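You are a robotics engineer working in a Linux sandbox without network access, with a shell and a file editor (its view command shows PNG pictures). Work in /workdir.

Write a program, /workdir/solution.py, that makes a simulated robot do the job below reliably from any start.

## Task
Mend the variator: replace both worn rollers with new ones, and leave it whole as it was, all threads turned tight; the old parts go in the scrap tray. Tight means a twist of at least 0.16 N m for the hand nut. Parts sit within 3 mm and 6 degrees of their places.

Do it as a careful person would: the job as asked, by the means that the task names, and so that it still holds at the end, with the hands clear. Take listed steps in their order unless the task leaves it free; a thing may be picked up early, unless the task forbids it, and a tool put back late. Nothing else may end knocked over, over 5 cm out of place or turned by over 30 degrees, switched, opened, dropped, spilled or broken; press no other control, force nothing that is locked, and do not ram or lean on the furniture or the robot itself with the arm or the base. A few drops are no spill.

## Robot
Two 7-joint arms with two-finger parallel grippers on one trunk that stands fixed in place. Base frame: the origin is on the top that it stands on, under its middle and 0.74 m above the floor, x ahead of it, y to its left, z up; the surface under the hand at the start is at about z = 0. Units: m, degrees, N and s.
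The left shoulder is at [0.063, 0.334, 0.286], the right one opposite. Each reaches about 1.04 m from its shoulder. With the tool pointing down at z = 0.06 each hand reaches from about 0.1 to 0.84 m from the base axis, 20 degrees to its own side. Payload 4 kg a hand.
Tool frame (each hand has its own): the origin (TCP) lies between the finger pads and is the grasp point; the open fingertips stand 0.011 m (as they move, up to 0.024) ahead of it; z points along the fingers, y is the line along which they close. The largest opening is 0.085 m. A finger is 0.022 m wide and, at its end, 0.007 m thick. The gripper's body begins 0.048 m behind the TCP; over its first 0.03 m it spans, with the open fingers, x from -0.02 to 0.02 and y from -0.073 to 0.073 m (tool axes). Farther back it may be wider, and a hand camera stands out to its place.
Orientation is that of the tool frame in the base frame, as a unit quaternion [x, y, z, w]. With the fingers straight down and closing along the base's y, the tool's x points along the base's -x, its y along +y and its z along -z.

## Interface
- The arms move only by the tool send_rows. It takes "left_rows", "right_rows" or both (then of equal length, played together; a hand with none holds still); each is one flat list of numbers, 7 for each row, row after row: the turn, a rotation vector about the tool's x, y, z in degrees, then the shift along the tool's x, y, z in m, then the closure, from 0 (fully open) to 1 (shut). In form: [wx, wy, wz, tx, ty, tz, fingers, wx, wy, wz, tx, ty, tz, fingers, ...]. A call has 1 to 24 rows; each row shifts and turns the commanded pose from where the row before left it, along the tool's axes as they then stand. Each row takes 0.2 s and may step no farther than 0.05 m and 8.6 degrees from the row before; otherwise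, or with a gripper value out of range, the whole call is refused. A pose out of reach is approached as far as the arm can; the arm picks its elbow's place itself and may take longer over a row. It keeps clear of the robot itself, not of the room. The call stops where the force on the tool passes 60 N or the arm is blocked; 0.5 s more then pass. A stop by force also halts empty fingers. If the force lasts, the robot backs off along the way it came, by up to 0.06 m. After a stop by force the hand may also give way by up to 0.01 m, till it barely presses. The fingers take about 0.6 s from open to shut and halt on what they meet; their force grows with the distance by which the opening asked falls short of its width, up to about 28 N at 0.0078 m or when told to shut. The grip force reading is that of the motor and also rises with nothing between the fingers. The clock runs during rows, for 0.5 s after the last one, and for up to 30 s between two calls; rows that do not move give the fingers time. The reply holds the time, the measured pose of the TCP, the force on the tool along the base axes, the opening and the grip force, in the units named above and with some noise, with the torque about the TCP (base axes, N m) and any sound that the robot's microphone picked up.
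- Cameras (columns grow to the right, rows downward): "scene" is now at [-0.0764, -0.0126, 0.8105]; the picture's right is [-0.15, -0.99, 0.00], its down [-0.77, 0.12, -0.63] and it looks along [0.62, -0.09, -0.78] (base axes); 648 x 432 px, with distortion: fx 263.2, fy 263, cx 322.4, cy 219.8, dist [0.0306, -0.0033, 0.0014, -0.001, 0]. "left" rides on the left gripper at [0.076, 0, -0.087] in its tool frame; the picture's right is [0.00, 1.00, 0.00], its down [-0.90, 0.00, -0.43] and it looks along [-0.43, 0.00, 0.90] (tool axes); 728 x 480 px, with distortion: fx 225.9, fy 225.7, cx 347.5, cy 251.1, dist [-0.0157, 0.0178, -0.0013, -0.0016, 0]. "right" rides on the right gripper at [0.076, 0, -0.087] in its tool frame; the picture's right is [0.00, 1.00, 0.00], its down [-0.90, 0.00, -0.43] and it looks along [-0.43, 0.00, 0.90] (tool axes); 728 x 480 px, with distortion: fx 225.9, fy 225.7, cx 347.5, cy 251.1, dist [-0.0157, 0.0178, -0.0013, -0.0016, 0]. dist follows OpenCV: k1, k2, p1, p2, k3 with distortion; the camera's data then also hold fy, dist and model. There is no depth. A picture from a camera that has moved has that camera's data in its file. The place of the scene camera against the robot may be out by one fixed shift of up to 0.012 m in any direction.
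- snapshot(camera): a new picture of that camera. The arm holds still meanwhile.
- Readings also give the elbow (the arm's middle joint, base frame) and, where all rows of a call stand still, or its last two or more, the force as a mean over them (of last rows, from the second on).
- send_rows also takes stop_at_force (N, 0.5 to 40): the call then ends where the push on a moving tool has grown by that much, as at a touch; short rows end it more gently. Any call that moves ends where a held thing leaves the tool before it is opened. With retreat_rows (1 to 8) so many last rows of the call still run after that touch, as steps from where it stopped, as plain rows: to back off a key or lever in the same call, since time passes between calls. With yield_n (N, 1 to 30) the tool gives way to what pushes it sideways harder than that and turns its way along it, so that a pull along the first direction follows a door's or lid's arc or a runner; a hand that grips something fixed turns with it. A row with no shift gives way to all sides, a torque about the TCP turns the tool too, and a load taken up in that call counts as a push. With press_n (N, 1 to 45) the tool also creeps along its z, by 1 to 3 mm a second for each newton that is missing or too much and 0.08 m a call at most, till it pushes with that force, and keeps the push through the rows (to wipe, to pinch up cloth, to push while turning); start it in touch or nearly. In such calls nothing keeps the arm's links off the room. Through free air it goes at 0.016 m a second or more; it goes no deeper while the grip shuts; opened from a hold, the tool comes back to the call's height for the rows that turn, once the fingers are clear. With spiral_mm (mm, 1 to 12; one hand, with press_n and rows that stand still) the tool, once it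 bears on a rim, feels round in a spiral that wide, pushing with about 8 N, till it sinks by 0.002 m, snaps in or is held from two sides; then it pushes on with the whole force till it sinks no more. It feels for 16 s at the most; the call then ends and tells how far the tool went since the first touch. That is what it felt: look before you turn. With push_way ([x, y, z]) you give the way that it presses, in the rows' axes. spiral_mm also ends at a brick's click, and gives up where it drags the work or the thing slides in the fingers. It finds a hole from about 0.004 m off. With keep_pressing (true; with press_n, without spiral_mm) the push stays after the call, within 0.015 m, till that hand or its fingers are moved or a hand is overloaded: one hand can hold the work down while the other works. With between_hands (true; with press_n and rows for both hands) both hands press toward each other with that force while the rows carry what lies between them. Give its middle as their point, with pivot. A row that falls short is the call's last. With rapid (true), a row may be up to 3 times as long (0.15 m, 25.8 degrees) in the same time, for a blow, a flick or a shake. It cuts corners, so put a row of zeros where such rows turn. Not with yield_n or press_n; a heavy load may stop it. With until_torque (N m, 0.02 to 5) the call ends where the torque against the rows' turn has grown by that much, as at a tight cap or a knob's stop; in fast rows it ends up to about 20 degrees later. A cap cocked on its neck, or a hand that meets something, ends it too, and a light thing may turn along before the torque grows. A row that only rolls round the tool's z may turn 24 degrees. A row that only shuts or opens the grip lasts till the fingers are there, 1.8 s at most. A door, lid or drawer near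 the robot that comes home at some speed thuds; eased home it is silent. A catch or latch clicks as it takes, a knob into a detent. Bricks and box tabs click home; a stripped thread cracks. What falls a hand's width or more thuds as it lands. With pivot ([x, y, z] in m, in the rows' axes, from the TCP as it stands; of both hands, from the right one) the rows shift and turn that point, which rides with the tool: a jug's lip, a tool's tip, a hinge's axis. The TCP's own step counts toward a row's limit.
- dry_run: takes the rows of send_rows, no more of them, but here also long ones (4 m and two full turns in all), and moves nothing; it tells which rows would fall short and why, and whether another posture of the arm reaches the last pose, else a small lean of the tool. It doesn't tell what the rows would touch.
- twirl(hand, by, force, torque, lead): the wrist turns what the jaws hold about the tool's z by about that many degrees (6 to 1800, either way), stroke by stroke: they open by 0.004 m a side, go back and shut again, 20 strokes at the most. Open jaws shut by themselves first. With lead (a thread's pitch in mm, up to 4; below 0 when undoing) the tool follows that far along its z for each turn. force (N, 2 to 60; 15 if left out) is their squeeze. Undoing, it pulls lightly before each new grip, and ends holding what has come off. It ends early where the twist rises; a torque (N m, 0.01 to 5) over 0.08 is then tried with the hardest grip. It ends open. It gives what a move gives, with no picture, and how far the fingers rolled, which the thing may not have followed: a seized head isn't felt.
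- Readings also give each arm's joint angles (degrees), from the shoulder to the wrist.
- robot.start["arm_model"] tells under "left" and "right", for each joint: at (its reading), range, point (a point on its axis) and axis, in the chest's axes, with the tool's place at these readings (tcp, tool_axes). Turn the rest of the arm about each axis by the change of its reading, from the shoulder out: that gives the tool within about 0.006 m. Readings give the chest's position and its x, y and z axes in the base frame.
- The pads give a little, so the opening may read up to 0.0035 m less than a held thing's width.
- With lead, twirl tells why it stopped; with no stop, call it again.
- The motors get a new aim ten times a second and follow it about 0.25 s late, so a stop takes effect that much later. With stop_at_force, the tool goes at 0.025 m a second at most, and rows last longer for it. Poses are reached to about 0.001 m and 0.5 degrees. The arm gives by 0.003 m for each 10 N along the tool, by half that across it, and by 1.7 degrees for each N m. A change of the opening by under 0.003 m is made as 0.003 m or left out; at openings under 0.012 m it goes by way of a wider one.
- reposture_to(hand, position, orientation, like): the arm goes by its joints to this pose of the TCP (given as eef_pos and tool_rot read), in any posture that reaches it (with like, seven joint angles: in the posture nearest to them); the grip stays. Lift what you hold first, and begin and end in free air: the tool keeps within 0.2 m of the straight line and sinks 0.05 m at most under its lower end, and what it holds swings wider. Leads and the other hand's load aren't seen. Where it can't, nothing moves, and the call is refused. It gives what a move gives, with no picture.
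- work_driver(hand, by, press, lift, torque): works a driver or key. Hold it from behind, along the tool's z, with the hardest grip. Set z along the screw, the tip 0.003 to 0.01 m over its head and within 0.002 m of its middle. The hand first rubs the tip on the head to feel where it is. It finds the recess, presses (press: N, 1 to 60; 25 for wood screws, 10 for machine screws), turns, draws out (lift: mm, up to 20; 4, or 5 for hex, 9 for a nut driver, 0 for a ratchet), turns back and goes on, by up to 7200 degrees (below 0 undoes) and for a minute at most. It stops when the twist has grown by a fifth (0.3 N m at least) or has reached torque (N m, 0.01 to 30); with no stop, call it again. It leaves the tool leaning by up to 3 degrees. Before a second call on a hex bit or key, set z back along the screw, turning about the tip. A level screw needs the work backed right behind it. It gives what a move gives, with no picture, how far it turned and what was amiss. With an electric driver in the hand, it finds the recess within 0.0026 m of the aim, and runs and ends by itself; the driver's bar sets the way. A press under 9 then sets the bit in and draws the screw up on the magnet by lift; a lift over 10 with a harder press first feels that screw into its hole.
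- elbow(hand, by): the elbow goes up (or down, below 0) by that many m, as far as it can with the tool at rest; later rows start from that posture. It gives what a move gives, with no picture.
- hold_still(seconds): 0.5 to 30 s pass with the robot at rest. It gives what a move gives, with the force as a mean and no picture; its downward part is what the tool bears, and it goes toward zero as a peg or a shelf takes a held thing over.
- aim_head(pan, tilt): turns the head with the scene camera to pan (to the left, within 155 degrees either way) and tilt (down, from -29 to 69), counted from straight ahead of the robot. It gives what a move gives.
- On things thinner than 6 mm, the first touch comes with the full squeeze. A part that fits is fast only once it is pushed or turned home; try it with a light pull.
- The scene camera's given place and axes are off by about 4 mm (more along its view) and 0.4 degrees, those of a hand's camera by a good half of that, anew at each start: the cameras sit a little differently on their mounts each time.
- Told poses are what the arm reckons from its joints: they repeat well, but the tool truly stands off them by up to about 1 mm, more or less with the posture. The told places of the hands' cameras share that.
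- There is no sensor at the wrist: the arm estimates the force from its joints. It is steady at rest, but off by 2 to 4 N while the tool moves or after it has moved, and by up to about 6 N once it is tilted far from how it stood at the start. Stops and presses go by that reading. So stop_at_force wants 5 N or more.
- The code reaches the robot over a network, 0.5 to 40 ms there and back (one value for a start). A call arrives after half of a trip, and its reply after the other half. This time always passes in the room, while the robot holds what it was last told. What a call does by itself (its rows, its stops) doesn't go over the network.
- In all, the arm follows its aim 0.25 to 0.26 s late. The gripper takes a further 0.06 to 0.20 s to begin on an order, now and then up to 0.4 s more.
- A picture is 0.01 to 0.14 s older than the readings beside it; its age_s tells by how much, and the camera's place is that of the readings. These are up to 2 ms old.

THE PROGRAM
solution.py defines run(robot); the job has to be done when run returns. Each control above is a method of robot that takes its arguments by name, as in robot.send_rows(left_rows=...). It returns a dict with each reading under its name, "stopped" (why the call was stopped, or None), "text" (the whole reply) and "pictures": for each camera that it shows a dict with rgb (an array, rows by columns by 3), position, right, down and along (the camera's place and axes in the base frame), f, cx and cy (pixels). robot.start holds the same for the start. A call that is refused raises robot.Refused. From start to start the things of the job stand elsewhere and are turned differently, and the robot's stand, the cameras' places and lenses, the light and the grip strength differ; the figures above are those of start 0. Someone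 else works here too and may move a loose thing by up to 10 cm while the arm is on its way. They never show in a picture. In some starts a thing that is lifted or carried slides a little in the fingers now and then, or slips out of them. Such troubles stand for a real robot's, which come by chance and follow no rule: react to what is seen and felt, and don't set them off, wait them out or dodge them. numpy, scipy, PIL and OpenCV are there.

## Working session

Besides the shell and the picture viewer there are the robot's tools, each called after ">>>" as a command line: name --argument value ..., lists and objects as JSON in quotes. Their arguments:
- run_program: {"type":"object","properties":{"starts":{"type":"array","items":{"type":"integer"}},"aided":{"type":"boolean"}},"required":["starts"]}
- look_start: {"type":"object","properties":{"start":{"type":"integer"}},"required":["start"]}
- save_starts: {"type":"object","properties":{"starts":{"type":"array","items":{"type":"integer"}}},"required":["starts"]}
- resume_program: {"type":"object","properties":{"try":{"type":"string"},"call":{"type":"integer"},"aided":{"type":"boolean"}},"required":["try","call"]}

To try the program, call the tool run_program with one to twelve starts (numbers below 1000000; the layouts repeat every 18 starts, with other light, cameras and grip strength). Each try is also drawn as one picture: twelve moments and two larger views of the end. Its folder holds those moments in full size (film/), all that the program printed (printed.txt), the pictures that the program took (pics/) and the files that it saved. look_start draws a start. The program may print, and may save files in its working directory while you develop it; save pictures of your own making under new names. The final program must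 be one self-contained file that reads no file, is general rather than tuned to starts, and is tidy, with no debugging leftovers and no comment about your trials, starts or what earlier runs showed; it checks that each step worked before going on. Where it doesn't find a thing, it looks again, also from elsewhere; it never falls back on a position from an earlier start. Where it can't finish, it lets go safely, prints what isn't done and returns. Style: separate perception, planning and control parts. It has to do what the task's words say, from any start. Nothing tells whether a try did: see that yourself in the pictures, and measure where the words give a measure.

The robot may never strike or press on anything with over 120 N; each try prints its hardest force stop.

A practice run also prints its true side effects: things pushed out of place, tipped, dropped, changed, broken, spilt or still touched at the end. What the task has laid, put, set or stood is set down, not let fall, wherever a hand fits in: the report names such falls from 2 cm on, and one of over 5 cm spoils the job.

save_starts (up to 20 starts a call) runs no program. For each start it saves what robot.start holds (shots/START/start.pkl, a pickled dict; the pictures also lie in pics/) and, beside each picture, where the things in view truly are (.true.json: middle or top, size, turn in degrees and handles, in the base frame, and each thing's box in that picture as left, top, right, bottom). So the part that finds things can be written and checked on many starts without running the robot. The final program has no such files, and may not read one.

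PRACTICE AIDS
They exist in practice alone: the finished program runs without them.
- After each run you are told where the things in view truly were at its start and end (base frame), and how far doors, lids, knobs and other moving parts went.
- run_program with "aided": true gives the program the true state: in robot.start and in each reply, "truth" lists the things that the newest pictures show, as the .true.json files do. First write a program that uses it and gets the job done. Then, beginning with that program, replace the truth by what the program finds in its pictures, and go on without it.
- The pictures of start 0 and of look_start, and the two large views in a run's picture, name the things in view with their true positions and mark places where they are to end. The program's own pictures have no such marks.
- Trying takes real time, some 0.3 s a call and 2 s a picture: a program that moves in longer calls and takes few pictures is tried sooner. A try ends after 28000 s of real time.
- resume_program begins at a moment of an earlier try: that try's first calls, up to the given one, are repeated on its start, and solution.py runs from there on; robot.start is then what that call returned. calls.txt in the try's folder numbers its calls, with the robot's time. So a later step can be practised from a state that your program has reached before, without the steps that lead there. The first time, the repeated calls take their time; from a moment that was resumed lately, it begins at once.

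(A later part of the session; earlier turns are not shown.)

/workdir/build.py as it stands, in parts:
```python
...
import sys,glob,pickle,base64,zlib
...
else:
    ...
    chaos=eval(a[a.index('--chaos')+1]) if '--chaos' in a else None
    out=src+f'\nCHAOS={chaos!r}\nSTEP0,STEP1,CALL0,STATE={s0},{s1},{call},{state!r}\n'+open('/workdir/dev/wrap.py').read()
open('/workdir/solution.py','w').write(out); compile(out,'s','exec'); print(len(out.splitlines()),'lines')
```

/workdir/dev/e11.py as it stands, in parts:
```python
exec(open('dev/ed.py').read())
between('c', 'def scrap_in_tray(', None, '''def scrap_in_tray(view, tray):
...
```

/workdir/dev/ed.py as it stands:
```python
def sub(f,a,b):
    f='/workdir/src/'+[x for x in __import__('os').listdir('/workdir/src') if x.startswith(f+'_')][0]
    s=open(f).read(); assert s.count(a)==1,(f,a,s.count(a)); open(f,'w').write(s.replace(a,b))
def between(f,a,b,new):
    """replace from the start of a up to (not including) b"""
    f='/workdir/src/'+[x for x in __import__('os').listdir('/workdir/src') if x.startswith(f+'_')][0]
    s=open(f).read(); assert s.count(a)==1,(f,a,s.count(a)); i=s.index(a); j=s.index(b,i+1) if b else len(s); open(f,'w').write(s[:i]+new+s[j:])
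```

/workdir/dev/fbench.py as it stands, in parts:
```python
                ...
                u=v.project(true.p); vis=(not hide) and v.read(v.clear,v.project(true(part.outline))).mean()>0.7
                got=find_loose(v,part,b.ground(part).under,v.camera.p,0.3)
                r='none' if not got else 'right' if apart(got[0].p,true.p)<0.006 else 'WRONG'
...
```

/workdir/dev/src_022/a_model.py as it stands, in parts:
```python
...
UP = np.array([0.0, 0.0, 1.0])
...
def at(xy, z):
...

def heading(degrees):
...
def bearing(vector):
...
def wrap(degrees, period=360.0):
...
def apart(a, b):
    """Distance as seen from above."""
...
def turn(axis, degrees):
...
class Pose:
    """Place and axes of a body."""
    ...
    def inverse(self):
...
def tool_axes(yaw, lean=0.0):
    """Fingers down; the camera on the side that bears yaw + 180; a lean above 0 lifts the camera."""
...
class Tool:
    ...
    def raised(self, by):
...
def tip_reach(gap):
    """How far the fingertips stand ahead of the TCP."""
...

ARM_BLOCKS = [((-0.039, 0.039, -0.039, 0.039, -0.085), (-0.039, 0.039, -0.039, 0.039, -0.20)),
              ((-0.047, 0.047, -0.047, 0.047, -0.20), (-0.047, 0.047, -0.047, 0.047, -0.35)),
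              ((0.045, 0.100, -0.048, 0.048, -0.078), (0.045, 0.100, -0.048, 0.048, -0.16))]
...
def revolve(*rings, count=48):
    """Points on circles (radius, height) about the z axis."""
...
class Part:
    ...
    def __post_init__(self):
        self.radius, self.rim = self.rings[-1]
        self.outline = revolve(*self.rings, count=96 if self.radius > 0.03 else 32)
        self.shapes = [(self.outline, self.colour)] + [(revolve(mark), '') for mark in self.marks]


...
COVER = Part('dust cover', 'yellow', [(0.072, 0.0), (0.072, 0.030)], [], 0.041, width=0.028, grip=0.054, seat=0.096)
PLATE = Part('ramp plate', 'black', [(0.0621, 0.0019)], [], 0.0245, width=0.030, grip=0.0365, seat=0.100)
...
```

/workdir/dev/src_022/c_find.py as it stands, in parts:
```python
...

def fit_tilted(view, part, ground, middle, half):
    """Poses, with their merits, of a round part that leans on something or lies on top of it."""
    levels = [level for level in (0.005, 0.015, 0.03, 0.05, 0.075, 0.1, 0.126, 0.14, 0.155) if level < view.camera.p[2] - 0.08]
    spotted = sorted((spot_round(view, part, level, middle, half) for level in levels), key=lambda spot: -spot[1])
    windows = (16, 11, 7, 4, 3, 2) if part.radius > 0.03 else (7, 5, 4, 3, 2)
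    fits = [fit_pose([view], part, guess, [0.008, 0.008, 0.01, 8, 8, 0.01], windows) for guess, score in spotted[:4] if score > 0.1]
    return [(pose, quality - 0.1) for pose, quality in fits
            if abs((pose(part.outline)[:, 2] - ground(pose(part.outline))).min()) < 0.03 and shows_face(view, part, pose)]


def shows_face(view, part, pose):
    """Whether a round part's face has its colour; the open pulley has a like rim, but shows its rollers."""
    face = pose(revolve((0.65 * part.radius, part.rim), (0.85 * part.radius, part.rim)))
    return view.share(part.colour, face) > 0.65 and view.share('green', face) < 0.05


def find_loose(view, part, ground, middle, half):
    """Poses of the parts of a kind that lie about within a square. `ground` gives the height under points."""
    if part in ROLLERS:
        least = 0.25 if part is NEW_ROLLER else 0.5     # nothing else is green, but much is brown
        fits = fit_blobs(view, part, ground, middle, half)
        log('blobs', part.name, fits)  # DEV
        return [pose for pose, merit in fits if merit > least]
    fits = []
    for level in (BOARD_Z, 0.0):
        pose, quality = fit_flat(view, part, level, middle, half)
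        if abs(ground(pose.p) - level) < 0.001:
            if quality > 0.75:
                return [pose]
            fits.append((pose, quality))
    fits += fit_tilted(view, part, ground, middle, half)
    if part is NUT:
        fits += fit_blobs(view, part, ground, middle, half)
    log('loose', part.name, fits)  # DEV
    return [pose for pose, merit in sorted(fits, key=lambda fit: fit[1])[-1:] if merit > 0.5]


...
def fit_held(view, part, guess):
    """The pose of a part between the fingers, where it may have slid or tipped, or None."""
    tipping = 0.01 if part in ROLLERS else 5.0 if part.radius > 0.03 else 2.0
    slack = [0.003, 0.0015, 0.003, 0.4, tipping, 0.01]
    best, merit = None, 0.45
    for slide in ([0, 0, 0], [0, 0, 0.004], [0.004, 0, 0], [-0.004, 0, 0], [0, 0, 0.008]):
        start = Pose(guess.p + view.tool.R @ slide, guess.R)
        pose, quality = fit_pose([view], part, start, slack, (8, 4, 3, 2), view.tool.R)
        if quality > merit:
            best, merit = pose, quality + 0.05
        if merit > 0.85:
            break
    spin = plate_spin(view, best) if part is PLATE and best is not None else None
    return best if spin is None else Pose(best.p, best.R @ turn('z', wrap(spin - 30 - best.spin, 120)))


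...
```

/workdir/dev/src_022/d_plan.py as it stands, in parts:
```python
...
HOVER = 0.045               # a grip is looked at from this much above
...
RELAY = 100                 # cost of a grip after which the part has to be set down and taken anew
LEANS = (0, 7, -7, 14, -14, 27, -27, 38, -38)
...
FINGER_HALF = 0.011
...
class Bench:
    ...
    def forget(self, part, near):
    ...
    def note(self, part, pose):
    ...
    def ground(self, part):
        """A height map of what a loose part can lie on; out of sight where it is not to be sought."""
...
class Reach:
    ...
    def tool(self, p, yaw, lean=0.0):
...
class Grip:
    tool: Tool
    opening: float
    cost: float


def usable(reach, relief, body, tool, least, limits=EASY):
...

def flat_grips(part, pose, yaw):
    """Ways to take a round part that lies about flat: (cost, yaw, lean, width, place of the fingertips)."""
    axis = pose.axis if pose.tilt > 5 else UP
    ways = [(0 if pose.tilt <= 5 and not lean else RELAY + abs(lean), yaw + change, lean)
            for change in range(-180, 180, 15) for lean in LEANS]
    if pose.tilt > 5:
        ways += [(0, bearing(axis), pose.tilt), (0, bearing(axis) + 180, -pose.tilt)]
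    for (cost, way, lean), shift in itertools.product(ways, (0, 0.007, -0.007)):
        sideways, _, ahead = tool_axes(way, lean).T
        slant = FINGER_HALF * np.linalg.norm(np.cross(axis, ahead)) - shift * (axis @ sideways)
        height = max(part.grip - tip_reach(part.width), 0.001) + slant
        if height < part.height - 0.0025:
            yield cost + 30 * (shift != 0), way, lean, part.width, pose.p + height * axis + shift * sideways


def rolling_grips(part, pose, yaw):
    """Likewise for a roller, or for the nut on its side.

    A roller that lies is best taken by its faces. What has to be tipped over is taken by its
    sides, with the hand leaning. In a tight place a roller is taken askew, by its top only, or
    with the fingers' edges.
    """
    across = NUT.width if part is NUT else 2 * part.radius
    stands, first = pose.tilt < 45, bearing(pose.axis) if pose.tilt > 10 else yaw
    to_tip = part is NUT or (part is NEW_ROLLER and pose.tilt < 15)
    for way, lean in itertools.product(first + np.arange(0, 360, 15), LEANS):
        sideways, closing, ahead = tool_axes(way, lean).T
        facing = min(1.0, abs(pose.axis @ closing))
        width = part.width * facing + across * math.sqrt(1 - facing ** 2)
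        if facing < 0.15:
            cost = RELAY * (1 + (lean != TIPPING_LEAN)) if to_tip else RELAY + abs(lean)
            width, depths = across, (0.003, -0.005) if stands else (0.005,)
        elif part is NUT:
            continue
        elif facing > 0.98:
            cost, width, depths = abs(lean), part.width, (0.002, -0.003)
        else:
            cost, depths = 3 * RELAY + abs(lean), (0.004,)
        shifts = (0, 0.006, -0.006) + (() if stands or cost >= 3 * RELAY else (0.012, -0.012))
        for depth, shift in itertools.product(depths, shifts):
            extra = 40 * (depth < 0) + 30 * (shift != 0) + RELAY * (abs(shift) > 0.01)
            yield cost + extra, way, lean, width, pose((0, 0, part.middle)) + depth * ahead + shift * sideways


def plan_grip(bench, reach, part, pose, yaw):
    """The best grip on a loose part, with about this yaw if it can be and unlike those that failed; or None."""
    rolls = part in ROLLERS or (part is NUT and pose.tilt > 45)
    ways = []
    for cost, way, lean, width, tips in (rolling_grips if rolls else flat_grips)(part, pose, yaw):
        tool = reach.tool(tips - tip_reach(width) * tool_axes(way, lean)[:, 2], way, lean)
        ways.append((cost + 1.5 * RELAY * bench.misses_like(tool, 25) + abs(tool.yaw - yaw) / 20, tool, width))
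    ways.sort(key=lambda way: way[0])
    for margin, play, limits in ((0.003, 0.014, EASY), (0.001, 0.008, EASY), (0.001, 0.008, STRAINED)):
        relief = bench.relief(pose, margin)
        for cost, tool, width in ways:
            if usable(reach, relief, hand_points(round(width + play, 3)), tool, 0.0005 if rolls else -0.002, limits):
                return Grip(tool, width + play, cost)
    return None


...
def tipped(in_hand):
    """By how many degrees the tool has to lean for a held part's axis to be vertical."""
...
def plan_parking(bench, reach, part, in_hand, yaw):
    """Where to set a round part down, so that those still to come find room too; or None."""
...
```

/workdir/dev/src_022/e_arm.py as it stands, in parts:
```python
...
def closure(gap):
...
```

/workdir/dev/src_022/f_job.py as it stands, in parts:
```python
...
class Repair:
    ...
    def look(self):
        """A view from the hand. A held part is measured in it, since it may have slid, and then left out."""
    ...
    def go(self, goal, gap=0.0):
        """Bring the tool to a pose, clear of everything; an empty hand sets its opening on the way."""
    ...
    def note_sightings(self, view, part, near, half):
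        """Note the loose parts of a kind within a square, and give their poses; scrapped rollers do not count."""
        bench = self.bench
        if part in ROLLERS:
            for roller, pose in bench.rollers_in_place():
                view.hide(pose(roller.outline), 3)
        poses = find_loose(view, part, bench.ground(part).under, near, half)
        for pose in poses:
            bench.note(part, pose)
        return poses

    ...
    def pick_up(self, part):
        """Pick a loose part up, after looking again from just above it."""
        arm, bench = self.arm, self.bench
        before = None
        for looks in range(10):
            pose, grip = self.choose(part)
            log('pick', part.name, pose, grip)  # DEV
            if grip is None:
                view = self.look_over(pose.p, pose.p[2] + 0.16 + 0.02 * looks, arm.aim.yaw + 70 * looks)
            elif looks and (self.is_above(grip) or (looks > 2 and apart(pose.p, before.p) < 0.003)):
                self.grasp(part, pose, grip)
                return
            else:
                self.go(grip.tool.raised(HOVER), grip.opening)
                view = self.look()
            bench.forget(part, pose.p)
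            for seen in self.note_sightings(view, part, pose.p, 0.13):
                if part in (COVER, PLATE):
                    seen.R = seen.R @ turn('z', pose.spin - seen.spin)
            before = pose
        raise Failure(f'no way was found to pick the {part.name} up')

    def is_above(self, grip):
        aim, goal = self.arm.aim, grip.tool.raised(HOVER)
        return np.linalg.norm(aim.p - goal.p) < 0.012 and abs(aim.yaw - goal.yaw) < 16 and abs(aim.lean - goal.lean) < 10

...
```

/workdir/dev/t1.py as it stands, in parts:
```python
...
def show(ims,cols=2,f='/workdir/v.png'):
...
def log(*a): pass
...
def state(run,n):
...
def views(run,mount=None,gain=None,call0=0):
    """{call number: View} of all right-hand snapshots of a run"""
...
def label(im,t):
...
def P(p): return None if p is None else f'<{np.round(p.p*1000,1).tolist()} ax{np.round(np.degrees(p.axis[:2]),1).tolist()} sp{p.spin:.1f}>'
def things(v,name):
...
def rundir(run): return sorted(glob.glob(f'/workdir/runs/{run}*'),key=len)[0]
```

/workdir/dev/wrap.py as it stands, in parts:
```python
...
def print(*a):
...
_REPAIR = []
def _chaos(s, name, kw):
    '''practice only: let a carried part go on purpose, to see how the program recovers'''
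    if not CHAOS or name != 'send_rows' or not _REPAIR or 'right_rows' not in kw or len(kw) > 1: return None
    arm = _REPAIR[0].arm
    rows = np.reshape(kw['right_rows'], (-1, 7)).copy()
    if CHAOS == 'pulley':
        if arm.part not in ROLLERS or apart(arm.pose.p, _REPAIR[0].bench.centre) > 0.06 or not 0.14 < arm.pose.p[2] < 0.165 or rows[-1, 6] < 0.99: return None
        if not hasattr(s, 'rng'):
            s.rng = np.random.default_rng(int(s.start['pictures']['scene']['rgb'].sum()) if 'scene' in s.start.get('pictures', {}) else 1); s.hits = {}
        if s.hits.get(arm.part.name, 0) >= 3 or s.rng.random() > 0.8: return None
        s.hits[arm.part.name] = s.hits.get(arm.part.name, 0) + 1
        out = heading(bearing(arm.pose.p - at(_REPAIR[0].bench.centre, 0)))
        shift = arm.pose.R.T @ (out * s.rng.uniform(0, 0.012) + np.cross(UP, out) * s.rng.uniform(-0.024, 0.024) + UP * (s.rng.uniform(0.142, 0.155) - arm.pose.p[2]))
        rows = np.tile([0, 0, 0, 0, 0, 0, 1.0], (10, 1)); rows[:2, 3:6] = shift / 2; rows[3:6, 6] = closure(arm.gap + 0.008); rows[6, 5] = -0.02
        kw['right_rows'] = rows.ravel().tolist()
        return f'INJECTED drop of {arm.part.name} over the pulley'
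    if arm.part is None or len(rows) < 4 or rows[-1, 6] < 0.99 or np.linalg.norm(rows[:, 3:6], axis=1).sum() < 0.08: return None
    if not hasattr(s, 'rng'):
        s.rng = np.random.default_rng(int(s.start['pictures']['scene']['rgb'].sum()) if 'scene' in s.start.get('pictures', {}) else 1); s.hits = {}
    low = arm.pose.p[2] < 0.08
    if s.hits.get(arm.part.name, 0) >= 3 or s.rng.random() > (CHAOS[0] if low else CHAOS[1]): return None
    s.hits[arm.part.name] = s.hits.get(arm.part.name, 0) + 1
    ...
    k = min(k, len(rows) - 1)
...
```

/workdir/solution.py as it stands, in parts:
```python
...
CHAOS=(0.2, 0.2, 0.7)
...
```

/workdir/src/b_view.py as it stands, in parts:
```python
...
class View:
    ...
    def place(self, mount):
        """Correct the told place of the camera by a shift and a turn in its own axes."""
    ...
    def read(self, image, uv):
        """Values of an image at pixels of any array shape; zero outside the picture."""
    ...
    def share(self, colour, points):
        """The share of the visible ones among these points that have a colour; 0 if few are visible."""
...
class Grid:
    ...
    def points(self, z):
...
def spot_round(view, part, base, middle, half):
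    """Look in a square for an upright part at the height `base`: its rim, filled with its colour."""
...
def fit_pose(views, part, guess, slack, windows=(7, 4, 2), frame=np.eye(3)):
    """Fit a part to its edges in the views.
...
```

```bash
cd /workdir; cat > dev/e12.py <<'EOF'
exec(open('dev/ed.py').read())
between('c','def fit_tilted(','def shows_face(','''def leaning_guesses(view, part, ground, centre):
    """Poses of a large round part that leans on the variator: those that cover most of its colour and little else."""
    face = revolve(*((share * part.radius, part.rim) for share in (0.5, 0.75, 0.95)), count=16)
    underside, guesses = np.vstack([revolve((part.radius, 0), count=24), face]), []
    for way, tilt, out in itertools.product(range(0, 360, 12), range(15, 70, 10), np.arange(0.03, 0.13, 0.012)):
        pose = Pose(at(centre, 0) + out * heading(way), turn('z', way) @ turn('y', tilt))
        pose.p[2] = (ground(pose(underside)) - pose(underside)[:, 2]).max()
        sight = view.camera.p - pose((0, 0, part.rim))
        size = max(sight @ pose.axis, 0) / np.linalg.norm(sight) ** 3
        guesses.append((pose, (view.share(part.colour, pose(face)) - 0.75) * size))
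    return [pose for pose, score in sorted(guesses, key=lambda guess: -guess[1])[:6] if score > 0]


def fit_tilted(view, part, ground, centre, middle, half):
    """Poses, with their merits, of a round part that leans on something or lies on top of it."""
    levels = [z for z in (0.005, 0.015, 0.03, 0.05, 0.075, 0.1, 0.126, 0.14, 0.155) if z < view.camera.p[2] - 0.08]
    spotted = sorted((spot_round(view, part, level, middle, half) for level in levels), key=lambda spot: -spot[1])
    guesses = [guess for guess, score in spotted[:4] if score > 0.1]
    if part.large:
        guesses += leaning_guesses(view, part, ground, centre)
    windows = (16, 11, 7, 4, 3, 2) if part.large else (7, 5, 4, 3, 2)
    fits = [fit_pose([view], part, guess, [0.008, 0.008, 0.01, 8, 8, 0.01], windows) for guess in guesses]
    return [(pose, quality - 0.1) for pose, quality in fits
            if abs((pose(part.outline)[:, 2] - ground(pose(part.outline))).min()) < 0.03 and shows_face(view, part, pose)]


''')
between('c','def shows_face(','def find_loose(','''def shows_face(view, part, pose):
    """Whether a round part's face is in view and has its colour; the open pulley has a like rim, but shows rollers."""
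    face = pose(revolve((0.65 * part.radius, part.rim), (0.85 * part.radius, part.rim)))
    sight = view.camera.p - pose((0, 0, part.rim))
    return (sight @ pose.axis > 0.3 * np.linalg.norm(sight)
            and view.share(part.colour, face) > 0.65 and view.share('green', face) < 0.05)


''')
sub('c','''def find_loose(view, part, ground, middle, half):
    """Poses of the parts of a kind that lie about within a square. `ground` gives the height under points."""
''','''def find_loose(view, part, ground, centre, middle, half):
    """Poses of the parts of a kind that lie about within a square.

    `ground` gives the height under points, and `centre` is the variator's place.
    """
''')
sub('c','fit_tilted(view, part, ground, middle, half)\n','fit_tilted(view, part, ground, centre, middle, half)\n')
sub('c','5.0 if part.radius > 0.03 else 2.0','5.0 if part.large else 2.0')
sub('f','bench.ground(part).under, near, half)','bench.ground(part).under, bench.centre, near, half)')
sub('a','''        self.outline = revolve(*self.rings, count=96 if self.radius > 0.03 else 32)
''','''        self.large = self.radius > 0.03
        self.outline = revolve(*self.rings, count=96 if self.large else 32)
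''')
sub('a','''ARM_BLOCKS = [((-0.039, 0.039, -0.039, 0.039, -0.085), (-0.039, 0.039, -0.039, 0.039, -0.20)),
''','''ARM_BLOCKS = [((-0.049, 0.039, -0.039, 0.039, -0.085), (-0.049, 0.039, -0.039, 0.039, -0.20)),
''')
between('d','def flat_grips(','def rolling_grips(','''def flat_grips(part, pose, yaw):
    """Ways to take a round part from over its face: (cost, yaw, lean, width, place of the fingertips)."""
    axis, first, leans = UP, yaw, LEANS
    if pose.tilt > 5:
        axis, first, leans = pose.axis, bearing(pose.axis), LEANS + (pose.tilt, -pose.tilt)
    for way, lean, shift in itertools.product(first + np.arange(0, 360, 15), leans, (0, 0.007, -0.007)):
        sideways, closing, ahead = tool_axes(way, lean).T
        askew = math.degrees(math.acos(min(1.0, -axis @ ahead)))
        slant = (FINGER_HALF * abs(axis @ sideways) - shift * (axis @ sideways)
                 + (part.width / 2 + 0.007) * abs(axis @ closing))
        height = max(part.grip - tip_reach(part.width), 0.001) + slant
        if height < part.height - 0.0025 and askew < 40:
            cost = RELAY * (askew > 2) + askew + 30 * (shift != 0)
            yield cost, way, lean, part.width, pose.p + height * axis + shift * sideways


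''')
sub('d','''    opening: float
    cost: float
''','''    opening: float
    cost: float
    hover: float = HOVER    # from how much higher it is looked at
''')
sub('d','''                return Grip(tool, width + play, cost)
''','''                return Grip(tool, width + play, cost, HOVER + 0.06 * (part.large and pose.tilt > 20))
''')
sub('f','''                self.go(grip.tool.raised(HOVER), grip.opening)
                view = self.look()''','''                self.go(grip.tool.raised(grip.hover), grip.opening)
                view = self.look()''')
sub('f','aim, goal = self.arm.aim, grip.tool.raised(HOVER)','aim, goal = self.arm.aim, grip.tool.raised(grip.hover)')
EOF
python dev/e12.py; sed -i 's/b.ground(part).under,/b.ground(part).under,b.centre,/' dev/fbench.py; grep -n "find_loose" dev/*.py | cut -c1-160
cat > dev/lean2.py <<'EOF'
exec(open('/workdir/dev/t1.py').read())
import time
def T(t): return None if t is None else f'T<{np.round(t.p*1000).tolist()} y{t.yaw:.0f} l{t.lean:.0f}>'
for run,n,step,part in (('023_start10',62,3,COVER),('023_start11',71,4,PLATE),('023_start13',73,3,COVER),('023_start14',255,8,COVER)):
    V=views(run); s=state(run,step); b=s.bench; b.stack=[p for p in b.stack if p is not part]; b.forget(part,(0,0))
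    g=b.ground(part).under; last=None
    for k in sorted(k for k in V if k>=n)[:14]:
        v=V[k]; t=things(v,part.name); t0=time.time()
        got=find_loose(v,part,g,b.centre,v.camera.p,0.3); dt=time.time()-t0
        mid={COVER:0.0205,PLATE:0.012}[part]
        print(run,k,'%.1fs'%dt,[('%.0fmm/%.0f vs %s'%(1000*np.linalg.norm(p((0,0,mid))-t[0]['centre']),p.tilt,t[0]['tilt'])) if t else 'no truth' for p in got])
        if got and last is None: last=got[0]
    b.note(part,last)
    grip=plan_grip(b,s.reach,part,last,-90)
    print('   ',P(last),grip and (T(grip.tool),grip.cost))
    if grip:
        ih=grip.tool.pose.inverse()*last; b.forget(part,last.p)
        print('    tipped',tipped(ih),'park',T(plan_parking(b,s.reach,part,ih,-90)))
EOF
python dev/lean2.py
```

```text
dev/e12.py:29:between('c','def shows_face(','def find_loose(','''def shows_face(view, part, pose):
dev/e12.py:38:sub('c','''def find_loose(view, part, ground, middle, half):
dev/e12.py:40:''','''def find_loose(view, part, ground, centre, middle, half):
dev/fbench.py:15:                got=find_loose(v,part,b.ground(part).under,b.centre,v.camera.p,0.3)
023_start10 62 0.7s ['2mm/44 vs 44']
023_start10 64 0.7s []
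023_start10 66 0.7s ['1mm/44 vs 44']
023_start10 68 0.7s ['2mm/45 vs 44']
023_start10 70 0.7s []
023_start10 73 0.7s []
023_start10 75 0.7s ['2mm/45 vs 44']
023_start10 78 0.6s ['2mm/44 vs 44']
023_start10 80 0.7s ['2mm/44 vs 44']
023_start10 82 0.7s ['2mm/46 vs 44']
023_start10 84 0.7s []
023_start10 87 0.7s []
023_start10 89 0.7s ['1mm/45 vs 44']
023_start10 92 0.7s ['2mm/44 vs 44']
    <[432.8, -175.6, 59.4] ax[-34.1, 21.1] sp139.2> ('T<[402.0, -156.0, 101.0] y-32 l-38>', np.float64(109.34704554737479))
    tipped 6.43607774176364 park T<[371.0, -124.0, 64.0] y-90 l6>
023_start11 71 0.7s []
023_start11 73 0.7s []
023_start11 75 0.7s []
023_start11 77 0.7s []
023_start11 79 0.8s ['1mm/55 vs 57']
023_start11 81 0.7s ['1mm/56 vs 57']
023_start11 83 0.7s ['2mm/57 vs 57']
023_start11 86 0.7s []
023_start11 88 0.7s []
023_start11 90 0.7s []
023_start11 92 0.7s []
023_start11 94 0.7s []
023_start11 96 0.7s []
023_start11 98 0.7s ['2mm/56 vs 57']
    <[521.9, -139.1, 60.7] ax[0.1, 47.1] sp72.3> ('T<[522.0, -111.0, 88.0] y-270 l38>', np.float64(126.25332366902572))
    tipped -17.24695737261058 park T<[511.0, -73.0, 48.0] y-90 l-17>
023_start13 73 0.7s ['2mm/52 vs 52']
023_start13 75 0.7s []
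023_start13 77 0.7s []
023_start13 79 0.7s []
023_start13 81 0.7s []
023_start13 83 0.7s ['2mm/52 vs 52']
023_start13 85 0.6s []
023_start13 88 0.6s []
023_start13 90 0.7s ['2mm/53 vs 52']
023_start13 92 0.6s []
023_start13 94 0.7s ['2mm/53 vs 52']
023_start13 96 0.6s []
023_start13 98 0.6s []
023_start13 100 0.6s []
    <[408.8, -200.2, 65.5] ax[-40.8, 20.0] sp124.7> ('T<[370.0, -176.0, 101.0] y-41 l-52>', np.float64(114.31770880152997))
    tipped -0.9641910330399668 park T<[239.0, -112.0, 81.0] y-90 l-1>
023_start14 255 0.7s ['2mm/50 vs 50']
023_start14 257 0.7s []
023_start14 259 0.7s ['1mm/50 vs 50']
023_start14 261 0.7s ['2mm/50 vs 50']
023_start14 263 0.7s []
023_start14 266 0.7s []
023_start14 268 0.7s ['2mm/50 vs 50']
023_start14 270 0.7s []
023_start14 272 0.7s ['2mm/50 vs 50']
023_start14 274 0.7s []
023_start14 276 0.6s []
023_start14 278 0.7s []
023_start14 280 0.7s []
    <[454.3, -187.1, 64.1] ax[-35.8, 25.1] sp116.8> ('T<[421.0, -158.0, 102.0] y-50 l-50>', np.float64(113.44116271520753))
    tipped -0.981996871792461 park T<[364.0, -123.0, 81.0] y-90 l-1>
```

```bash
cd /workdir; python - <<'EOF'
exec(open('dev/ed.py').read())
sub('c','[0.008, 0.008, 0.01, 8, 8, 0.01], windows)','[0.008, 0.008, 0.01, 8, 8, 8], windows)')
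EOF
python dev/lean2.py | grep -v "^  " | awk '{printf "%s %s %s | ", $2,$4,$6} END{print ""}'; cat > dev/q1.py <<'EOF'
exec(open('/workdir/dev/t1.py').read())
for run,ks,step,part in (('023_start10',(70,73),3,COVER),('023_start13',(77,85,88),3,COVER),('023_start14',(263,),8,COVER),('023_start11',(71,),4,PLATE)):
    V=views(run); s=state(run,step); b=s.bench; b.stack=[p for p in b.stack if p is not part]; b.forget(part,(0,0))
    g=b.ground(part).under
    for k in ks:
        v=V[k]
        fits=[fit_pose([v], part, guess, [0.008, 0.008, 0.01, 8, 8, 8], (16, 11, 7, 4, 3, 2)) for guess in leaning_guesses(v,part,g,b.centre)]
        pose,q=max(fits,key=lambda f:f[1])
        face = pose(revolve((0.65 * part.radius, part.rim), (0.85 * part.radius, part.rim)))
        sight = v.camera.p - pose((0, 0, part.rim))
        print(run,k,round(q,2),(pose(part.outline)[:, 2] - g(pose(part.outline))).min(),sight @ pose.axis/np.linalg.norm(sight),v.share(part.colour, face),v.share('green', face))
EOF
python dev/q1.py
```

```text
62 ['2mm/44 44'] | 64 []  | 66 ['1mm/44 44'] | 68 ['2mm/45 44'] | 70 []  | 73 []  | 75 ['2mm/45 44'] | 78 ['2mm/44 44'] | 80 ['2mm/44 44'] | 82 ['2mm/46 44'] | 84 []  | 87 []  | 89 ['1mm/45 44'] | 92 ['2mm/44 44'] | 71 []  | 73 []  | 75 []  | 77 []  | 79 ['1mm/55 57'] | 81 ['2mm/57 57'] | 83 ['1mm/57 57'] | 86 []  | 88 []  | 90 []  | 92 []  | 94 []  | 96 []  | 98 ['2mm/56 57'] | 73 ['2mm/52 52'] | 75 []  | 77 []  | 79 []  | 81 []  | 83 ['2mm/53 52'] | 85 []  | 88 []  | 90 ['2mm/53 52'] | 92 []  | 94 ['2mm/53 52'] | 96 []  | 98 []  | 100 []  | 255 ['2mm/50 50'] | 257 []  | 259 ['2mm/50 50'] | 261 ['1mm/50 50'] | 263 []  | 266 []  | 268 ['2mm/50 50'] | 270 []  | 272 ['2mm/50 50'] | 274 []  | 276 []  | 278 []  | 280 []  | 
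023_start10 70 0.96 -0.006880428899492613 0.21216612664946533 1.0 0.0
023_start10 73 0.67 -0.007394211361141184 -0.009786988892897053 0.9854126 0.0
023_start13 77 0.99 -0.007375969928310827 0.2174506411856094 1.0 0.0
023_start13 85 0.92 -0.005645594011159466 0.11769509591867358 0.97042847 0.0
023_start13 88 0.88 -0.007281028767415446 -0.027842650897489087 0.977478 0.0
023_start14 263 0.99 -0.006213694625941221 0.22997362751617645 1.0 0.0
023_start11 71 0.59 0.002171540755555784 0.5070002781618335 0.84520465 0.0
```

```bash
cd /workdir; (timeout 550 python dev/fbench.py 019_start27 019_start29 019_start31 019_start33 017_start14 017_start20 > /tmp/fb.txt 2>&1 &) ; timeout 560 python dev/gcov.py 60; sleep 5; cat /tmp/fb.txt
```

```text
018_start26 new roller lying no grip 3 of 60 relay 15 0.23s
018_start26 new roller standing no grip 0 of 60 relay 60 0.26s
018_start26 washer flat no grip 0 of 60 relay 21 0.19s
018_start26 hand nut flat no grip 0 of 60 relay 6 0.19s
018_start26 dust cover flat no grip 0 of 60 relay 0 0.12s
018_start26 ramp plate flat no grip 0 of 60 relay 0 0.07s
018_start23 new roller lying no grip 2 of 60 relay 15 0.24s
018_start23 new roller standing no grip 0 of 60 relay 60 0.25s
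```

```bash
cd /workdir; cat /tmp/fb.txt; cat dev/gcov.py; ps aux | grep python | head
```

```text
"""coverage of plan_grip for parts that were moved about"""
exec(open('/workdir/dev/t1.py').read())
import time,copy
rng=np.random.default_rng(0)
def free(bench,part,p):
    rel=bench.relief(part,0.0)
    r=0.0125 if part in ROLLERS else part.radius
    h=rel.under(p+revolve((r,0),(r/2,0),count=24))
    return h.max()<=BOARD_Z+1e-4 and h.min()==h.max(), float(h.max())
N=int(sys.argv[1]) if len(sys.argv)>1 else 60
ims=[]
for run in ('018_start26','018_start23'):
  for step,part,kind in ((6,NEW_ROLLER,'lying'),(6,NEW_ROLLER,'standing'),(9,WASHER,'flat'),(10,NUT,'flat'),(8,COVER,'flat'),(7,PLATE,'flat')):
    try: s=state(run,step)
    except Exception:
        if step==6: raise
        continue
    b=s.bench; reach=s.reach if hasattr(s,'reach') else s.arm.reach
    base=[(q,p) for q,p in b.loose if q is not part]
    own=[p for q,p in b.loose if q is part]
    im=np.dstack([np.clip(b.relief(part).heights*1500,0,255)]*3).astype(np.uint8); im=cv2.resize(im,None,fx=2,fy=2,interpolation=0)
    bad=n=0; t0=time.time(); costs=[]
    while n<N:
        b.loose=list(base)
        if n%2:   # pushed against something
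            a=rng.uniform(0,360); p=own[rng.integers(len(own))].p*[1,1,0] if part not in ROLLERS else at(b.centre+rng.uniform(-0.22,0.22,2),0)
            if not free(b,part,p)[0]: continue
            for k in range(50):
                if not free(b,part,p+0.002*heading(a))[0]: break
                p=p+0.002*heading(a)
            else: continue
        else:
            p=at(b.centre+rng.uniform(-0.2,0.2,2),0) if part in ROLLERS else own[0].p*[1,1,0]+rng.uniform(0,0.1)*heading(rng.uniform(0,360))
        ok,lev=free(b,part,p)
        if not ok or p[1]<-0.37: continue
        pose={'lying':lambda:lying(at(p,lev+0.0114),rng.uniform(0,360)),'standing':lambda:upright(at(p,lev+0.009)),'flat':lambda:upright(at(p,lev))}[kind]()
        b.loose=base+[(part,pose)]
        g=plan_grip(b,reach,part,pose,-90); n+=1; bad+=g is None
        if g: costs.append(g.cost)
        u=(b.grid.index(p)*2).tolist()
        cv2.circle(im,tuple(u),3,(255,0,0) if g is None else (0,255,0) if g.cost<RELAY else (255,255,0),-1)
    print(run,part.name,kind,'no grip',bad,'of',n,'relay',sum(c>=RELAY for c in costs),f'{(time.time()-t0)/n:.2f}s')
    c=(b.grid.index(at(b.centre,0))*2); ims.append(label(im[c[1]-200:c[1]+280,c[0]-260:c[0]+300][::-1],f'{part.name} {kind}'))
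show(ims,3)
agent     7873  0.0  0.0   7696  3200 ?        S    07:11   0:00 timeout 550 python dev/fbench.py 019_start27 019_start29 019_start31 019_start33 017_start14 017_start20
agent     7904  0.0  0.0   4320  2644 ?        S    07:13   0:00 grep python
```

```bash
cd /workdir; python - <<'EOF'
s=open('dev/wrap.py').read()
s=s.replace("""    if arm.part is None or len(rows) < 4 or""","""    if CHAOS == 'large':
        if arm.part is None or not arm.part.large or len(rows) < 4 or rows[-1, 6] < 0.99: return None
        if not hasattr(s, 'rng'):
            s.rng = np.random.default_rng(int(s.start['pictures']['scene']['rgb'].sum()) if 'scene' in s.start.get('pictures', {}) else 1); s.hits = {}
        pose, off = arm.command, []
        for row in rows:
            pose = pose * Pose(row[3:6], Rot.from_rotvec(row[:3], degrees=True).as_matrix()); off.append(apart(pose.p, _REPAIR[0].bench.centre))
        ks = [k for k, o in enumerate(off) if 0.012 < o < 0.135 and (k == 0 or abs(o - off[k - 1]) > 0.01)]
        key = (arm.part.name, off[-1] < 0.05)
        if not ks or s.hits.get(key, 0) >= 1 or s.rng.random() > 0.7: return None
        s.hits[key] = 1
        k = int(s.rng.choice(ks))
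        rows = np.vstack([rows[:k + 1], np.tile([0, 0, 0, 0, 0, 0, 1.0], (5, 1))])[:24]
        rows[k:k + 3, 6] = closure(arm.gap + 0.008)
        kw['right_rows'] = rows.ravel().tolist()
        return f'INJECTED drop of {arm.part.name} {off[k]:.3f} off'
    if arm.part is None or len(rows) < 4 or""")
open('dev/wrap.py','w').write(s)
EOF
python build.py dev --chaos "'large'"; sleep 100; cat /tmp/fb.txt
```

```text
2274 lines
('dust cover', 'hidden') {'right': 11, 'none': 36}
('dust cover', 'visible') {'right': 13}
('hand nut', 'hidden') {'none': 48, 'right': 5, 'WRONG': 2}
('hand nut', 'visible') {'right': 5}
('ramp plate', 'hidden') {'none': 41, 'right': 2}
('ramp plate', 'visible') {'right': 17}
('washer', 'hidden') {'none': 48, 'right': 5}
('washer', 'visible') {'right': 6, 'none': 1}
right ramp plate 019_start29 84 <[512.4, -80.6, 9.0] ax[0.0, -0.0] sp0.0> 0.86
right ramp plate 019_start29 97 <[512.1, -80.7, 9.0] ax[0.0, -0.0] sp0.0> 0.87
right ramp plate 019_start29 99 <[512.0, -80.6, 9.0] ax[0.0, -0.0] sp0.0> 0.86
right dust cover 019_start31 101 <[243.9, -116.4, 10.2] ax[-0.6, -0.0] sp-0.9> 0.87
right ramp plate 019_start33 100 <[514.9, -78.8, 9.1] ax[-0.0, -0.1] sp-0.0> 0.89
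right ramp plate 017_start14 110 <[514.5, -89.1, 9.0] ax[0.0, -0.0] sp-0.0> 0.81
right ramp plate 017_start20 98 <[508.2, -79.9, 9.1] ax[0.0, -0.0] sp0.0> 0.88
right ramp plate 017_start20 112 <[508.1, -81.6, 9.0] ax[0.0, -0.0] sp-0.0> 0.76
WRONG hand nut 017_start20 85 <[283.0, -71.9, 26.6] ax[36.2, 44.4] sp-129.1> 0.17
WRONG hand nut 017_start20 98 <[304.2, -87.3, 60.6] ax[35.5, 45.0] sp-144.7> 0.16
```

>>> run_program --starts '[0,1,2,3,13,11]' --aided true

```text
start 0: the program ran to its end; ended at 228 s after 120 calls; force stops 0; side effects: none; picture: runs/024_start0/film.png
truly, at the start (base frame, m): fan pulley middle [0.52, -0.23, 0.053], turned 0.0 degrees; sliding pulley middle [0.52, -0.23, 0.089], turned 0.0 degrees; variator roller middle [0.691, -0.253, 0.02], turned 44.0 degrees; variator roller middle [0.614, -0.189, 0.02], turned -89.0 degrees; dust cover middle [0.52, -0.23, 0.116], turned 0.0 degrees; clamp washer middle [0.52, -0.23, 0.14], turned 0.0 degrees; hand nut middle [0.52, -0.23, 0.152], turned 0.0 degrees; scrap top [0.79, -0.08, 0.013], turned 0.0 degrees; variator leaflet middle [0.563, 0.157, 0.133], turned -9.0 degrees; variator board middle [0.52, -0.155, 0.011], turned 0.0 degrees; variator stand middle [0.52, -0.23, 0.082], turned 0.0 degrees
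truly, at the end (base frame, m): fan pulley middle [0.52, -0.23, 0.053], turned 0.0 degrees; pulley boss middle [0.52, -0.23, 0.088], turned 0.0 degrees; sliding pulley middle [0.52, -0.23, 0.089], turned 0.0 degrees; variator roller middle [0.559, -0.23, 0.093], turned 0.0 degrees; variator roller middle [0.69, -0.252, 0.02], turned 44.0 degrees; variator roller middle [0.501, -0.198, 0.093], turned 120.0 degrees; variator roller middle [0.482, -0.23, 0.093], turned -180.0 degrees; variator roller middle [0.614, -0.189, 0.02], turned -89.0 degrees; variator roller middle [0.539, -0.264, 0.093], turned -60.0 degrees; ramp plate middle [0.512, -0.134, 0.069], turned 2.0 degrees; dust cover middle [0.37, -0.123, 0.029], turned 0.0 degrees; clamp washer middle [0.676, -0.135, 0.012], turned 0.0 degrees; hand nut middle [0.628, -0.091, 0.018], turned -4.0 degrees; worn roller middle [0.539, -0.198, 0.093], turned 60.0 degrees; worn roller middle [0.501, -0.262, 0.093], turned -120.0 degrees; scrap top [0.79, -0.08, 0.013], turned 0.0 degrees
Trying again: the ramp plate slipped out of the fingers.
Trying again: the fingers missed the ramp plate.
Trying again: the fingers missed the ramp plate.
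Trying again: the fingers missed the ramp plate.
Trying again: the fingers missed the ramp plate.
Trying again: the fingers missed the ramp plate.
Could not take the ramp plate off: the fingers missed the ramp plate. Not done: take the ramp plate off; put the worn rollers in the scrap tray; fit the new rollers; put the ramp plate on; put the dust cover on; put the washer on; screw the hand nut tight; check the whole.

start 1: the program ran to its end; ended at 209 s after 106 calls; force stops 0; side effects: none; picture: runs/024_start1/film.png
truly, at the start (base frame, m): fan pulley middle [0.52, -0.23, 0.053], turned 0.0 degrees; sliding pulley middle [0.52, -0.23, 0.089], turned 0.0 degrees; variator roller middle [0.444, -0.349, 0.009], turned -33.0 degrees; variator roller middle [0.698, -0.306, 0.021], turned -115.0 degrees; dust cover middle [0.52, -0.23, 0.116], turned 0.0 degrees; clamp washer middle [0.52, -0.23, 0.14], turned 0.0 degrees; hand nut middle [0.52, -0.23, 0.152], turned 0.0 degrees; scrap top [0.79, -0.08, 0.013], turned 0.0 degrees; variator leaflet middle [0.607, 0.155, 0.133], turned 1.0 degrees; variator board middle [0.52, -0.155, 0.011], turned 0.0 degrees; variator stand middle [0.52, -0.23, 0.082], turned 0.0 degrees
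truly, at the end (base frame, m): fan pulley middle [0.52, -0.23, 0.053], turned 0.0 degrees; sliding pulley middle [0.52, -0.23, 0.089], turned 0.0 degrees; variator roller middle [0.444, -0.349, 0.009], turned -33.0 degrees; variator roller middle [0.699, -0.304, 0.02], turned -115.0 degrees; ramp plate middle [0.52, -0.23, 0.112], turned 0.0 degrees; dust cover middle [0.383, -0.102, 0.029], turned 88.0 degrees; clamp washer middle [0.671, -0.141, 0.012], turned 0.0 degrees; hand nut middle [0.629, -0.085, 0.018], turned -4.0 degrees; scrap top [0.79, -0.08, 0.013], turned 0.0 degrees; variator board middle [0.52, -0.155, 0.011], turned 0.0 degrees; variator stand middle [0.52, -0.23, 0.082], turned 0.0 degrees; variator leaflet middle [0.607, 0.155, 0.133], turned 1.0 degrees
Trying again: the dust cover slipped out of the fingers.
Trying again: the fingers did not get hold of the dust cover.
Trying again: the fingers did not get hold of the dust cover.
Trying again: the fingers did not get hold of the dust cover.
Trying again: the fingers did not get hold of the dust cover.
Trying again: the fingers did not get hold of the dust cover.
Could not take the dust cover off: the fingers did not get hold of the dust cover. Not done: take the dust cover off; take the ramp plate off; put the worn rollers in the scrap tray; fit the new rollers; put the ramp plate on; put the dust cover on; put the washer on; screw the hand nut tight; check the whole.

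start 2: the program ran to its end; ended at 162 s after 86 calls; force stops 0; side effects: none; picture: runs/024_start2/film.png
truly, at the start (base frame, m): fan pulley middle [0.52, -0.23, 0.053], turned 0.0 degrees; sliding pulley middle [0.52, -0.23, 0.089], turned 0.0 degrees; variator roller middle [0.641, -0.149, 0.02], turned 126.0 degrees; variator roller middle [0.625, -0.19, 0.02], turned 85.0 degrees; dust cover middle [0.52, -0.23, 0.116], turned 0.0 degrees; clamp washer middle [0.52, -0.23, 0.14], turned 0.0 degrees; hand nut middle [0.52, -0.23, 0.152], turned 0.0 degrees; scrap top [0.79, -0.08, 0.013], turned 0.0 degrees; variator leaflet middle [0.49, 0.144, 0.133], turned -5.0 degrees; variator board middle [0.52, -0.155, 0.011], turned 0.0 degrees
truly, at the end (base frame, m): fan pulley middle [0.52, -0.23, 0.053], turned 0.0 degrees; sliding pulley middle [0.52, -0.231, 0.089], turned 0.0 degrees; variator roller middle [0.64, -0.149, 0.02], turned 126.0 degrees; variator roller middle [0.625, -0.19, 0.02], turned 85.0 degrees; ramp plate middle [0.52, -0.231, 0.112], turned 0.0 degrees; dust cover middle [0.479, -0.199, 0.111], turned 5.0 degrees; clamp washer middle [0.622, -0.064, 0.012], turned 0.0 degrees; hand nut middle [0.268, -0.065, 0.018], turned -2.0 degrees; scrap top [0.79, -0.08, 0.013], turned 0.0 degrees; variator stand middle [0.519, -0.23, 0.082], turned 0.0 degrees; variator leaflet middle [0.49, 0.144, 0.133], turned -5.0 degrees; variator board middle [0.52, -0.155, 0.011], turned 0.0 degrees
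Trying again: the dust cover slipped out of the fingers.
Could not take the dust cover off: the variator is no longer seen. Not done: take the dust cover off; take the ramp plate off; put the worn rollers in the scrap tray; fit the new rollers; put the ramp plate on; put the dust cover on; put the washer on; screw the hand nut tight; check the whole.

start 3: the program ran to its end; ended at 307 s after 177 calls; force stops 0; side effects: none; picture: runs/024_start3/film.png
truly, at the start (base frame, m): fan pulley middle [0.52, -0.23, 0.053], turned 0.0 degrees; sliding pulley middle [0.52, -0.23, 0.089], turned 0.0 degrees; variator roller middle [0.64, -0.148, 0.02], turned -132.0 degrees; variator roller middle [0.696, -0.313, 0.02], turned -41.0 degrees; dust cover middle [0.52, -0.23, 0.116], turned 0.0 degrees; clamp washer middle [0.52, -0.23, 0.14], turned 0.0 degrees; hand nut middle [0.52, -0.23, 0.152], turned 0.0 degrees; scrap top [0.79, -0.08, 0.013], turned 0.0 degrees; variator leaflet middle [0.581, 0.148, 0.133], turned -3.0 degrees
truly, at the end (base frame, m): fan pulley middle [0.52, -0.23, 0.053], turned 0.0 degrees; sliding pulley middle [0.521, -0.23, 0.089], turned -6.0 degrees; variator roller middle [0.543, -0.199, 0.094], turned -126.0 degrees; variator roller middle [0.499, -0.26, 0.094], turned -126.0 degrees; ramp plate middle [0.521, -0.23, 0.112], turned -6.0 degrees; dust cover middle [0.479, -0.199, 0.112], turned -125.0 degrees; clamp washer middle [0.272, -0.057, 0.012], turned 0.0 degrees; hand nut middle [0.631, -0.06, 0.018], turned -5.0 degrees; worn roller middle [0.81, -0.08, 0.025], turned -1.0 degrees; worn roller middle [0.779, -0.079, 0.024], turned 180.0 degrees; scrap top [0.79, -0.08, 0.013], turned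 0.0 degrees; variator stand middle [0.52, -0.23, 0.082], turned 0.0 degrees; variator board middle [0.52, -0.155, 0.011], turned 0.0 degrees; variator leaflet middle [0.581, 0.148, 0.133], turned -3.0 degrees
Trying again: the dust cover slipped out of the fingers.
Trying again: the dust cover slipped out of the fingers.
Could not put the dust cover on: the variator is no longer seen. Not done: put the dust cover on; put the washer on; screw the hand nut tight; check the whole.

start 13: the program ran to its end; ended at 158 s after 80 calls; force stops 0; side effects: none; picture: runs/024_start13/film.png
truly, at the start (base frame, m): fan pulley middle [0.47, -0.23, 0.053], turned 0.0 degrees; sliding pulley middle [0.47, -0.23, 0.089], turned 0.0 degrees; variator roller middle [0.595, -0.308, 0.02], turned -159.0 degrees; variator roller middle [0.358, -0.154, 0.02], turned 132.0 degrees; dust cover middle [0.47, -0.23, 0.116], turned 0.0 degrees; clamp washer middle [0.47, -0.23, 0.14], turned 0.0 degrees; hand nut middle [0.47, -0.23, 0.152], turned 0.0 degrees; scrap top [0.74, -0.08, 0.013], turned 0.0 degrees; variator leaflet middle [0.487, 0.147, 0.133], turned 4.0 degrees
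truly, at the end (base frame, m): fan pulley middle [0.47, -0.23, 0.053], turned 0.0 degrees; sliding pulley middle [0.471, -0.23, 0.089], turned 0.0 degrees; variator roller middle [0.595, -0.308, 0.02], turned -159.0 degrees; variator roller middle [0.359, -0.154, 0.02], turned 132.0 degrees; ramp plate middle [0.47, -0.23, 0.112], turned 0.0 degrees; dust cover middle [0.425, -0.204, 0.112], turned 5.0 degrees; clamp washer middle [0.609, -0.124, 0.012], turned 0.0 degrees; hand nut middle [0.561, -0.081, 0.018], turned -5.0 degrees; scrap top [0.74, -0.08, 0.013], turned 0.0 degrees; variator stand middle [0.47, -0.23, 0.082], turned 0.0 degrees; variator board middle [0.47, -0.155, 0.011], turned 0.0 degrees; variator leaflet middle [0.487, 0.147, 0.133], turned 4.0 degrees
Trying again: the dust cover slipped out of the fingers.
Could not take the dust cover off: the variator is no longer seen. Not done: take the dust cover off; take the ramp plate off; put the worn rollers in the scrap tray; fit the new rollers; put the ramp plate on; put the dust cover on; put the washer on; screw the hand nut tight; check the whole.

start 11: the program ran to its end; ended at 206 s after 106 calls; force stops 0; side effects: none; picture: runs/024_start11/film.png
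truly, at the start (base frame, m): fan pulley middle [0.52, -0.23, 0.053], turned 0.0 degrees; sliding pulley middle [0.52, -0.23, 0.089], turned 0.0 degrees; variator roller middle [0.633, -0.354, 0.009], turned 0.0 degrees; variator roller middle [0.726, -0.316, 0.02], turned 42.0 degrees; dust cover middle [0.52, -0.23, 0.116], turned 0.0 degrees; clamp washer middle [0.52, -0.23, 0.14], turned 0.0 degrees; hand nut middle [0.52, -0.23, 0.152], turned 0.0 degrees; scrap top [0.79, -0.08, 0.013], turned 0.0 degrees; variator leaflet middle [0.518, 0.148, 0.133], turned 0.0 degrees; variator stand middle [0.52, -0.23, 0.082], turned 0.0 degrees; variator board middle [0.52, -0.155, 0.011], turned 0.0 degrees
truly, at the end (base frame, m): fan pulley middle [0.521, -0.23, 0.053], turned 0.0 degrees; sliding pulley middle [0.521, -0.23, 0.089], turned 0.0 degrees; variator roller middle [0.633, -0.354, 0.009], turned 0.0 degrees; variator roller middle [0.726, -0.316, 0.02], turned 42.0 degrees; ramp plate middle [0.521, -0.23, 0.112], turned 0.0 degrees; dust cover middle [0.403, -0.077, 0.029], turned 47.0 degrees; clamp washer middle [0.672, -0.141, 0.012], turned 0.0 degrees; hand nut middle [0.629, -0.09, 0.018], turned -4.0 degrees; scrap top [0.79, -0.08, 0.013], turned 0.0 degrees; variator board middle [0.52, -0.155, 0.011], turned 0.0 degrees; variator leaflet middle [0.518, 0.148, 0.133], turned 0.0 degrees; variator stand middle [0.52, -0.23, 0.082], turned 0.0 degrees
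Trying again: the dust cover slipped out of the fingers.
Trying again: the fingers did not get hold of the dust cover.
Trying again: the fingers did not get hold of the dust cover.
Trying again: the fingers did not get hold of the dust cover.
Trying again: the fingers did not get hold of the dust cover.
Trying again: the fingers did not get hold of the dust cover.
Could not take the dust cover off: the fingers did not get hold of the dust cover. Not done: take the dust cover off; take the ramp plate off; put the worn rollers in the scrap tray; fit the new rollers; put the ramp plate on; put the dust cover on; put the washer on; screw the hand nut tight; check the whole.
```

```bash
cd /workdir; for s in 0 1 2 3 13 11; do grep -h -A12 "INJECTED" runs/024_start$s/log.txt | grep -E "INJECTED|T (dust|ramp)|snap" | cut -c1-150; done; cat > dev/q1.py <<'EOF'
exec(open('/workdir/dev/t1.py').read())
import re
ims=[]
for run in ('024_start0','024_start1','024_start2','024_start3','024_start13','024_start11'):
    V=views(run); n=[int(l.split()[0]) for l in open(rundir(run)+'/log.txt') if 'INJECTED' in l][-1]
    ks=sorted(k for k in V if k>=n)
    for k in (ks[0],ks[2]):
        ims.append(label(cv2.resize(V[k].rgb,None,fx=0.55,fy=0.55,interpolation=cv2.INTER_AREA),f'{run} {k}'))
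show(ims,4)
EOF
python dev/q1.py
```

```text
67 156.1 send 9  [509.6, -109.2, 202.8] y-89.8 g0.0 F[-1.0, 0.3, -0.1] Tz0.14 j-25,52  INJECTED drop of ramp plate 0.119 off
71 snap 
      T ramp plate [513, -133, 69] yaw 2.0 tilt 60
57 145.4 send 8  [456.1, -183.3, 221.1] y-89.8 g0.0 F[-0.3, 0.8, 1.4] Tz-0.17 j-26,59  INJECTED drop of dust cover 0.079 off
61 snap 
      T ramp plate [520, -230, 112] yaw 0.0 tilt 0
      T dust cover [383, -102, 29] yaw 88.0 tilt 180
63 snap 
56 141.2 send 6  [497.4, -215.1, 221.3] y-90.0 g0.0 F[1.1, 0.9, -0.6] Tz0.06 j-23,65  INJECTED drop of dust cover 0.026 off
60 snap 
      T ramp plate [520, -231, 112] yaw 0.0 tilt 0
      T dust cover [479, -199, 111] yaw 5.0 tilt 36
62 snap 
64 snap 
55 145.9 send 10  [415.5, -152.5, 221.0] y-90.0 g0.0 F[-0.4, -0.3, -1.5] Tz-0.18 j-28,53  INJECTED drop of dust cover 0.130 off
59 snap 
      T ramp plate [520, -230, 112] yaw 0.0 tilt 0
      T dust cover [432, -167, 75] yaw 12.0 tilt 46
61 snap 
163 295.7 send 21  [496.8, -211.7, 223.5] y-162.5 g0.0 F[0.0, -0.5, 0.0] Tz-0.12 j-8,-0  INJECTED drop of dust cover 0.031 off
167 snap 
      T dust cover [479, -199, 112] yaw -125.0 tilt 37
169 snap 
171 snap 
56 142.2 send 7  [421.2, -204.1, 220.9] y-90.1 g0.0 F[-0.8, 0.0, 1.1] Tz-0.02 j-37,57  INJECTED drop of dust cover 0.057 off
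60 snap 
      T ramp plate [470, -230, 112] yaw 0.0 tilt 0
      T dust cover [425, -204, 112] yaw 5.0 tilt 35
62 snap 
64 snap 
57 141.4 send 8  [460.1, -182.6, 220.8] y-90.2 g0.0 F[1.3, -0.5, -0.1] Tz0.12 j-27,59  INJECTED drop of dust cover 0.077 off
61 snap 
      T ramp plate [521, -230, 112] yaw 0.0 tilt 0
      T dust cover [403, -77, 29] yaw 47.0 tilt 180
```

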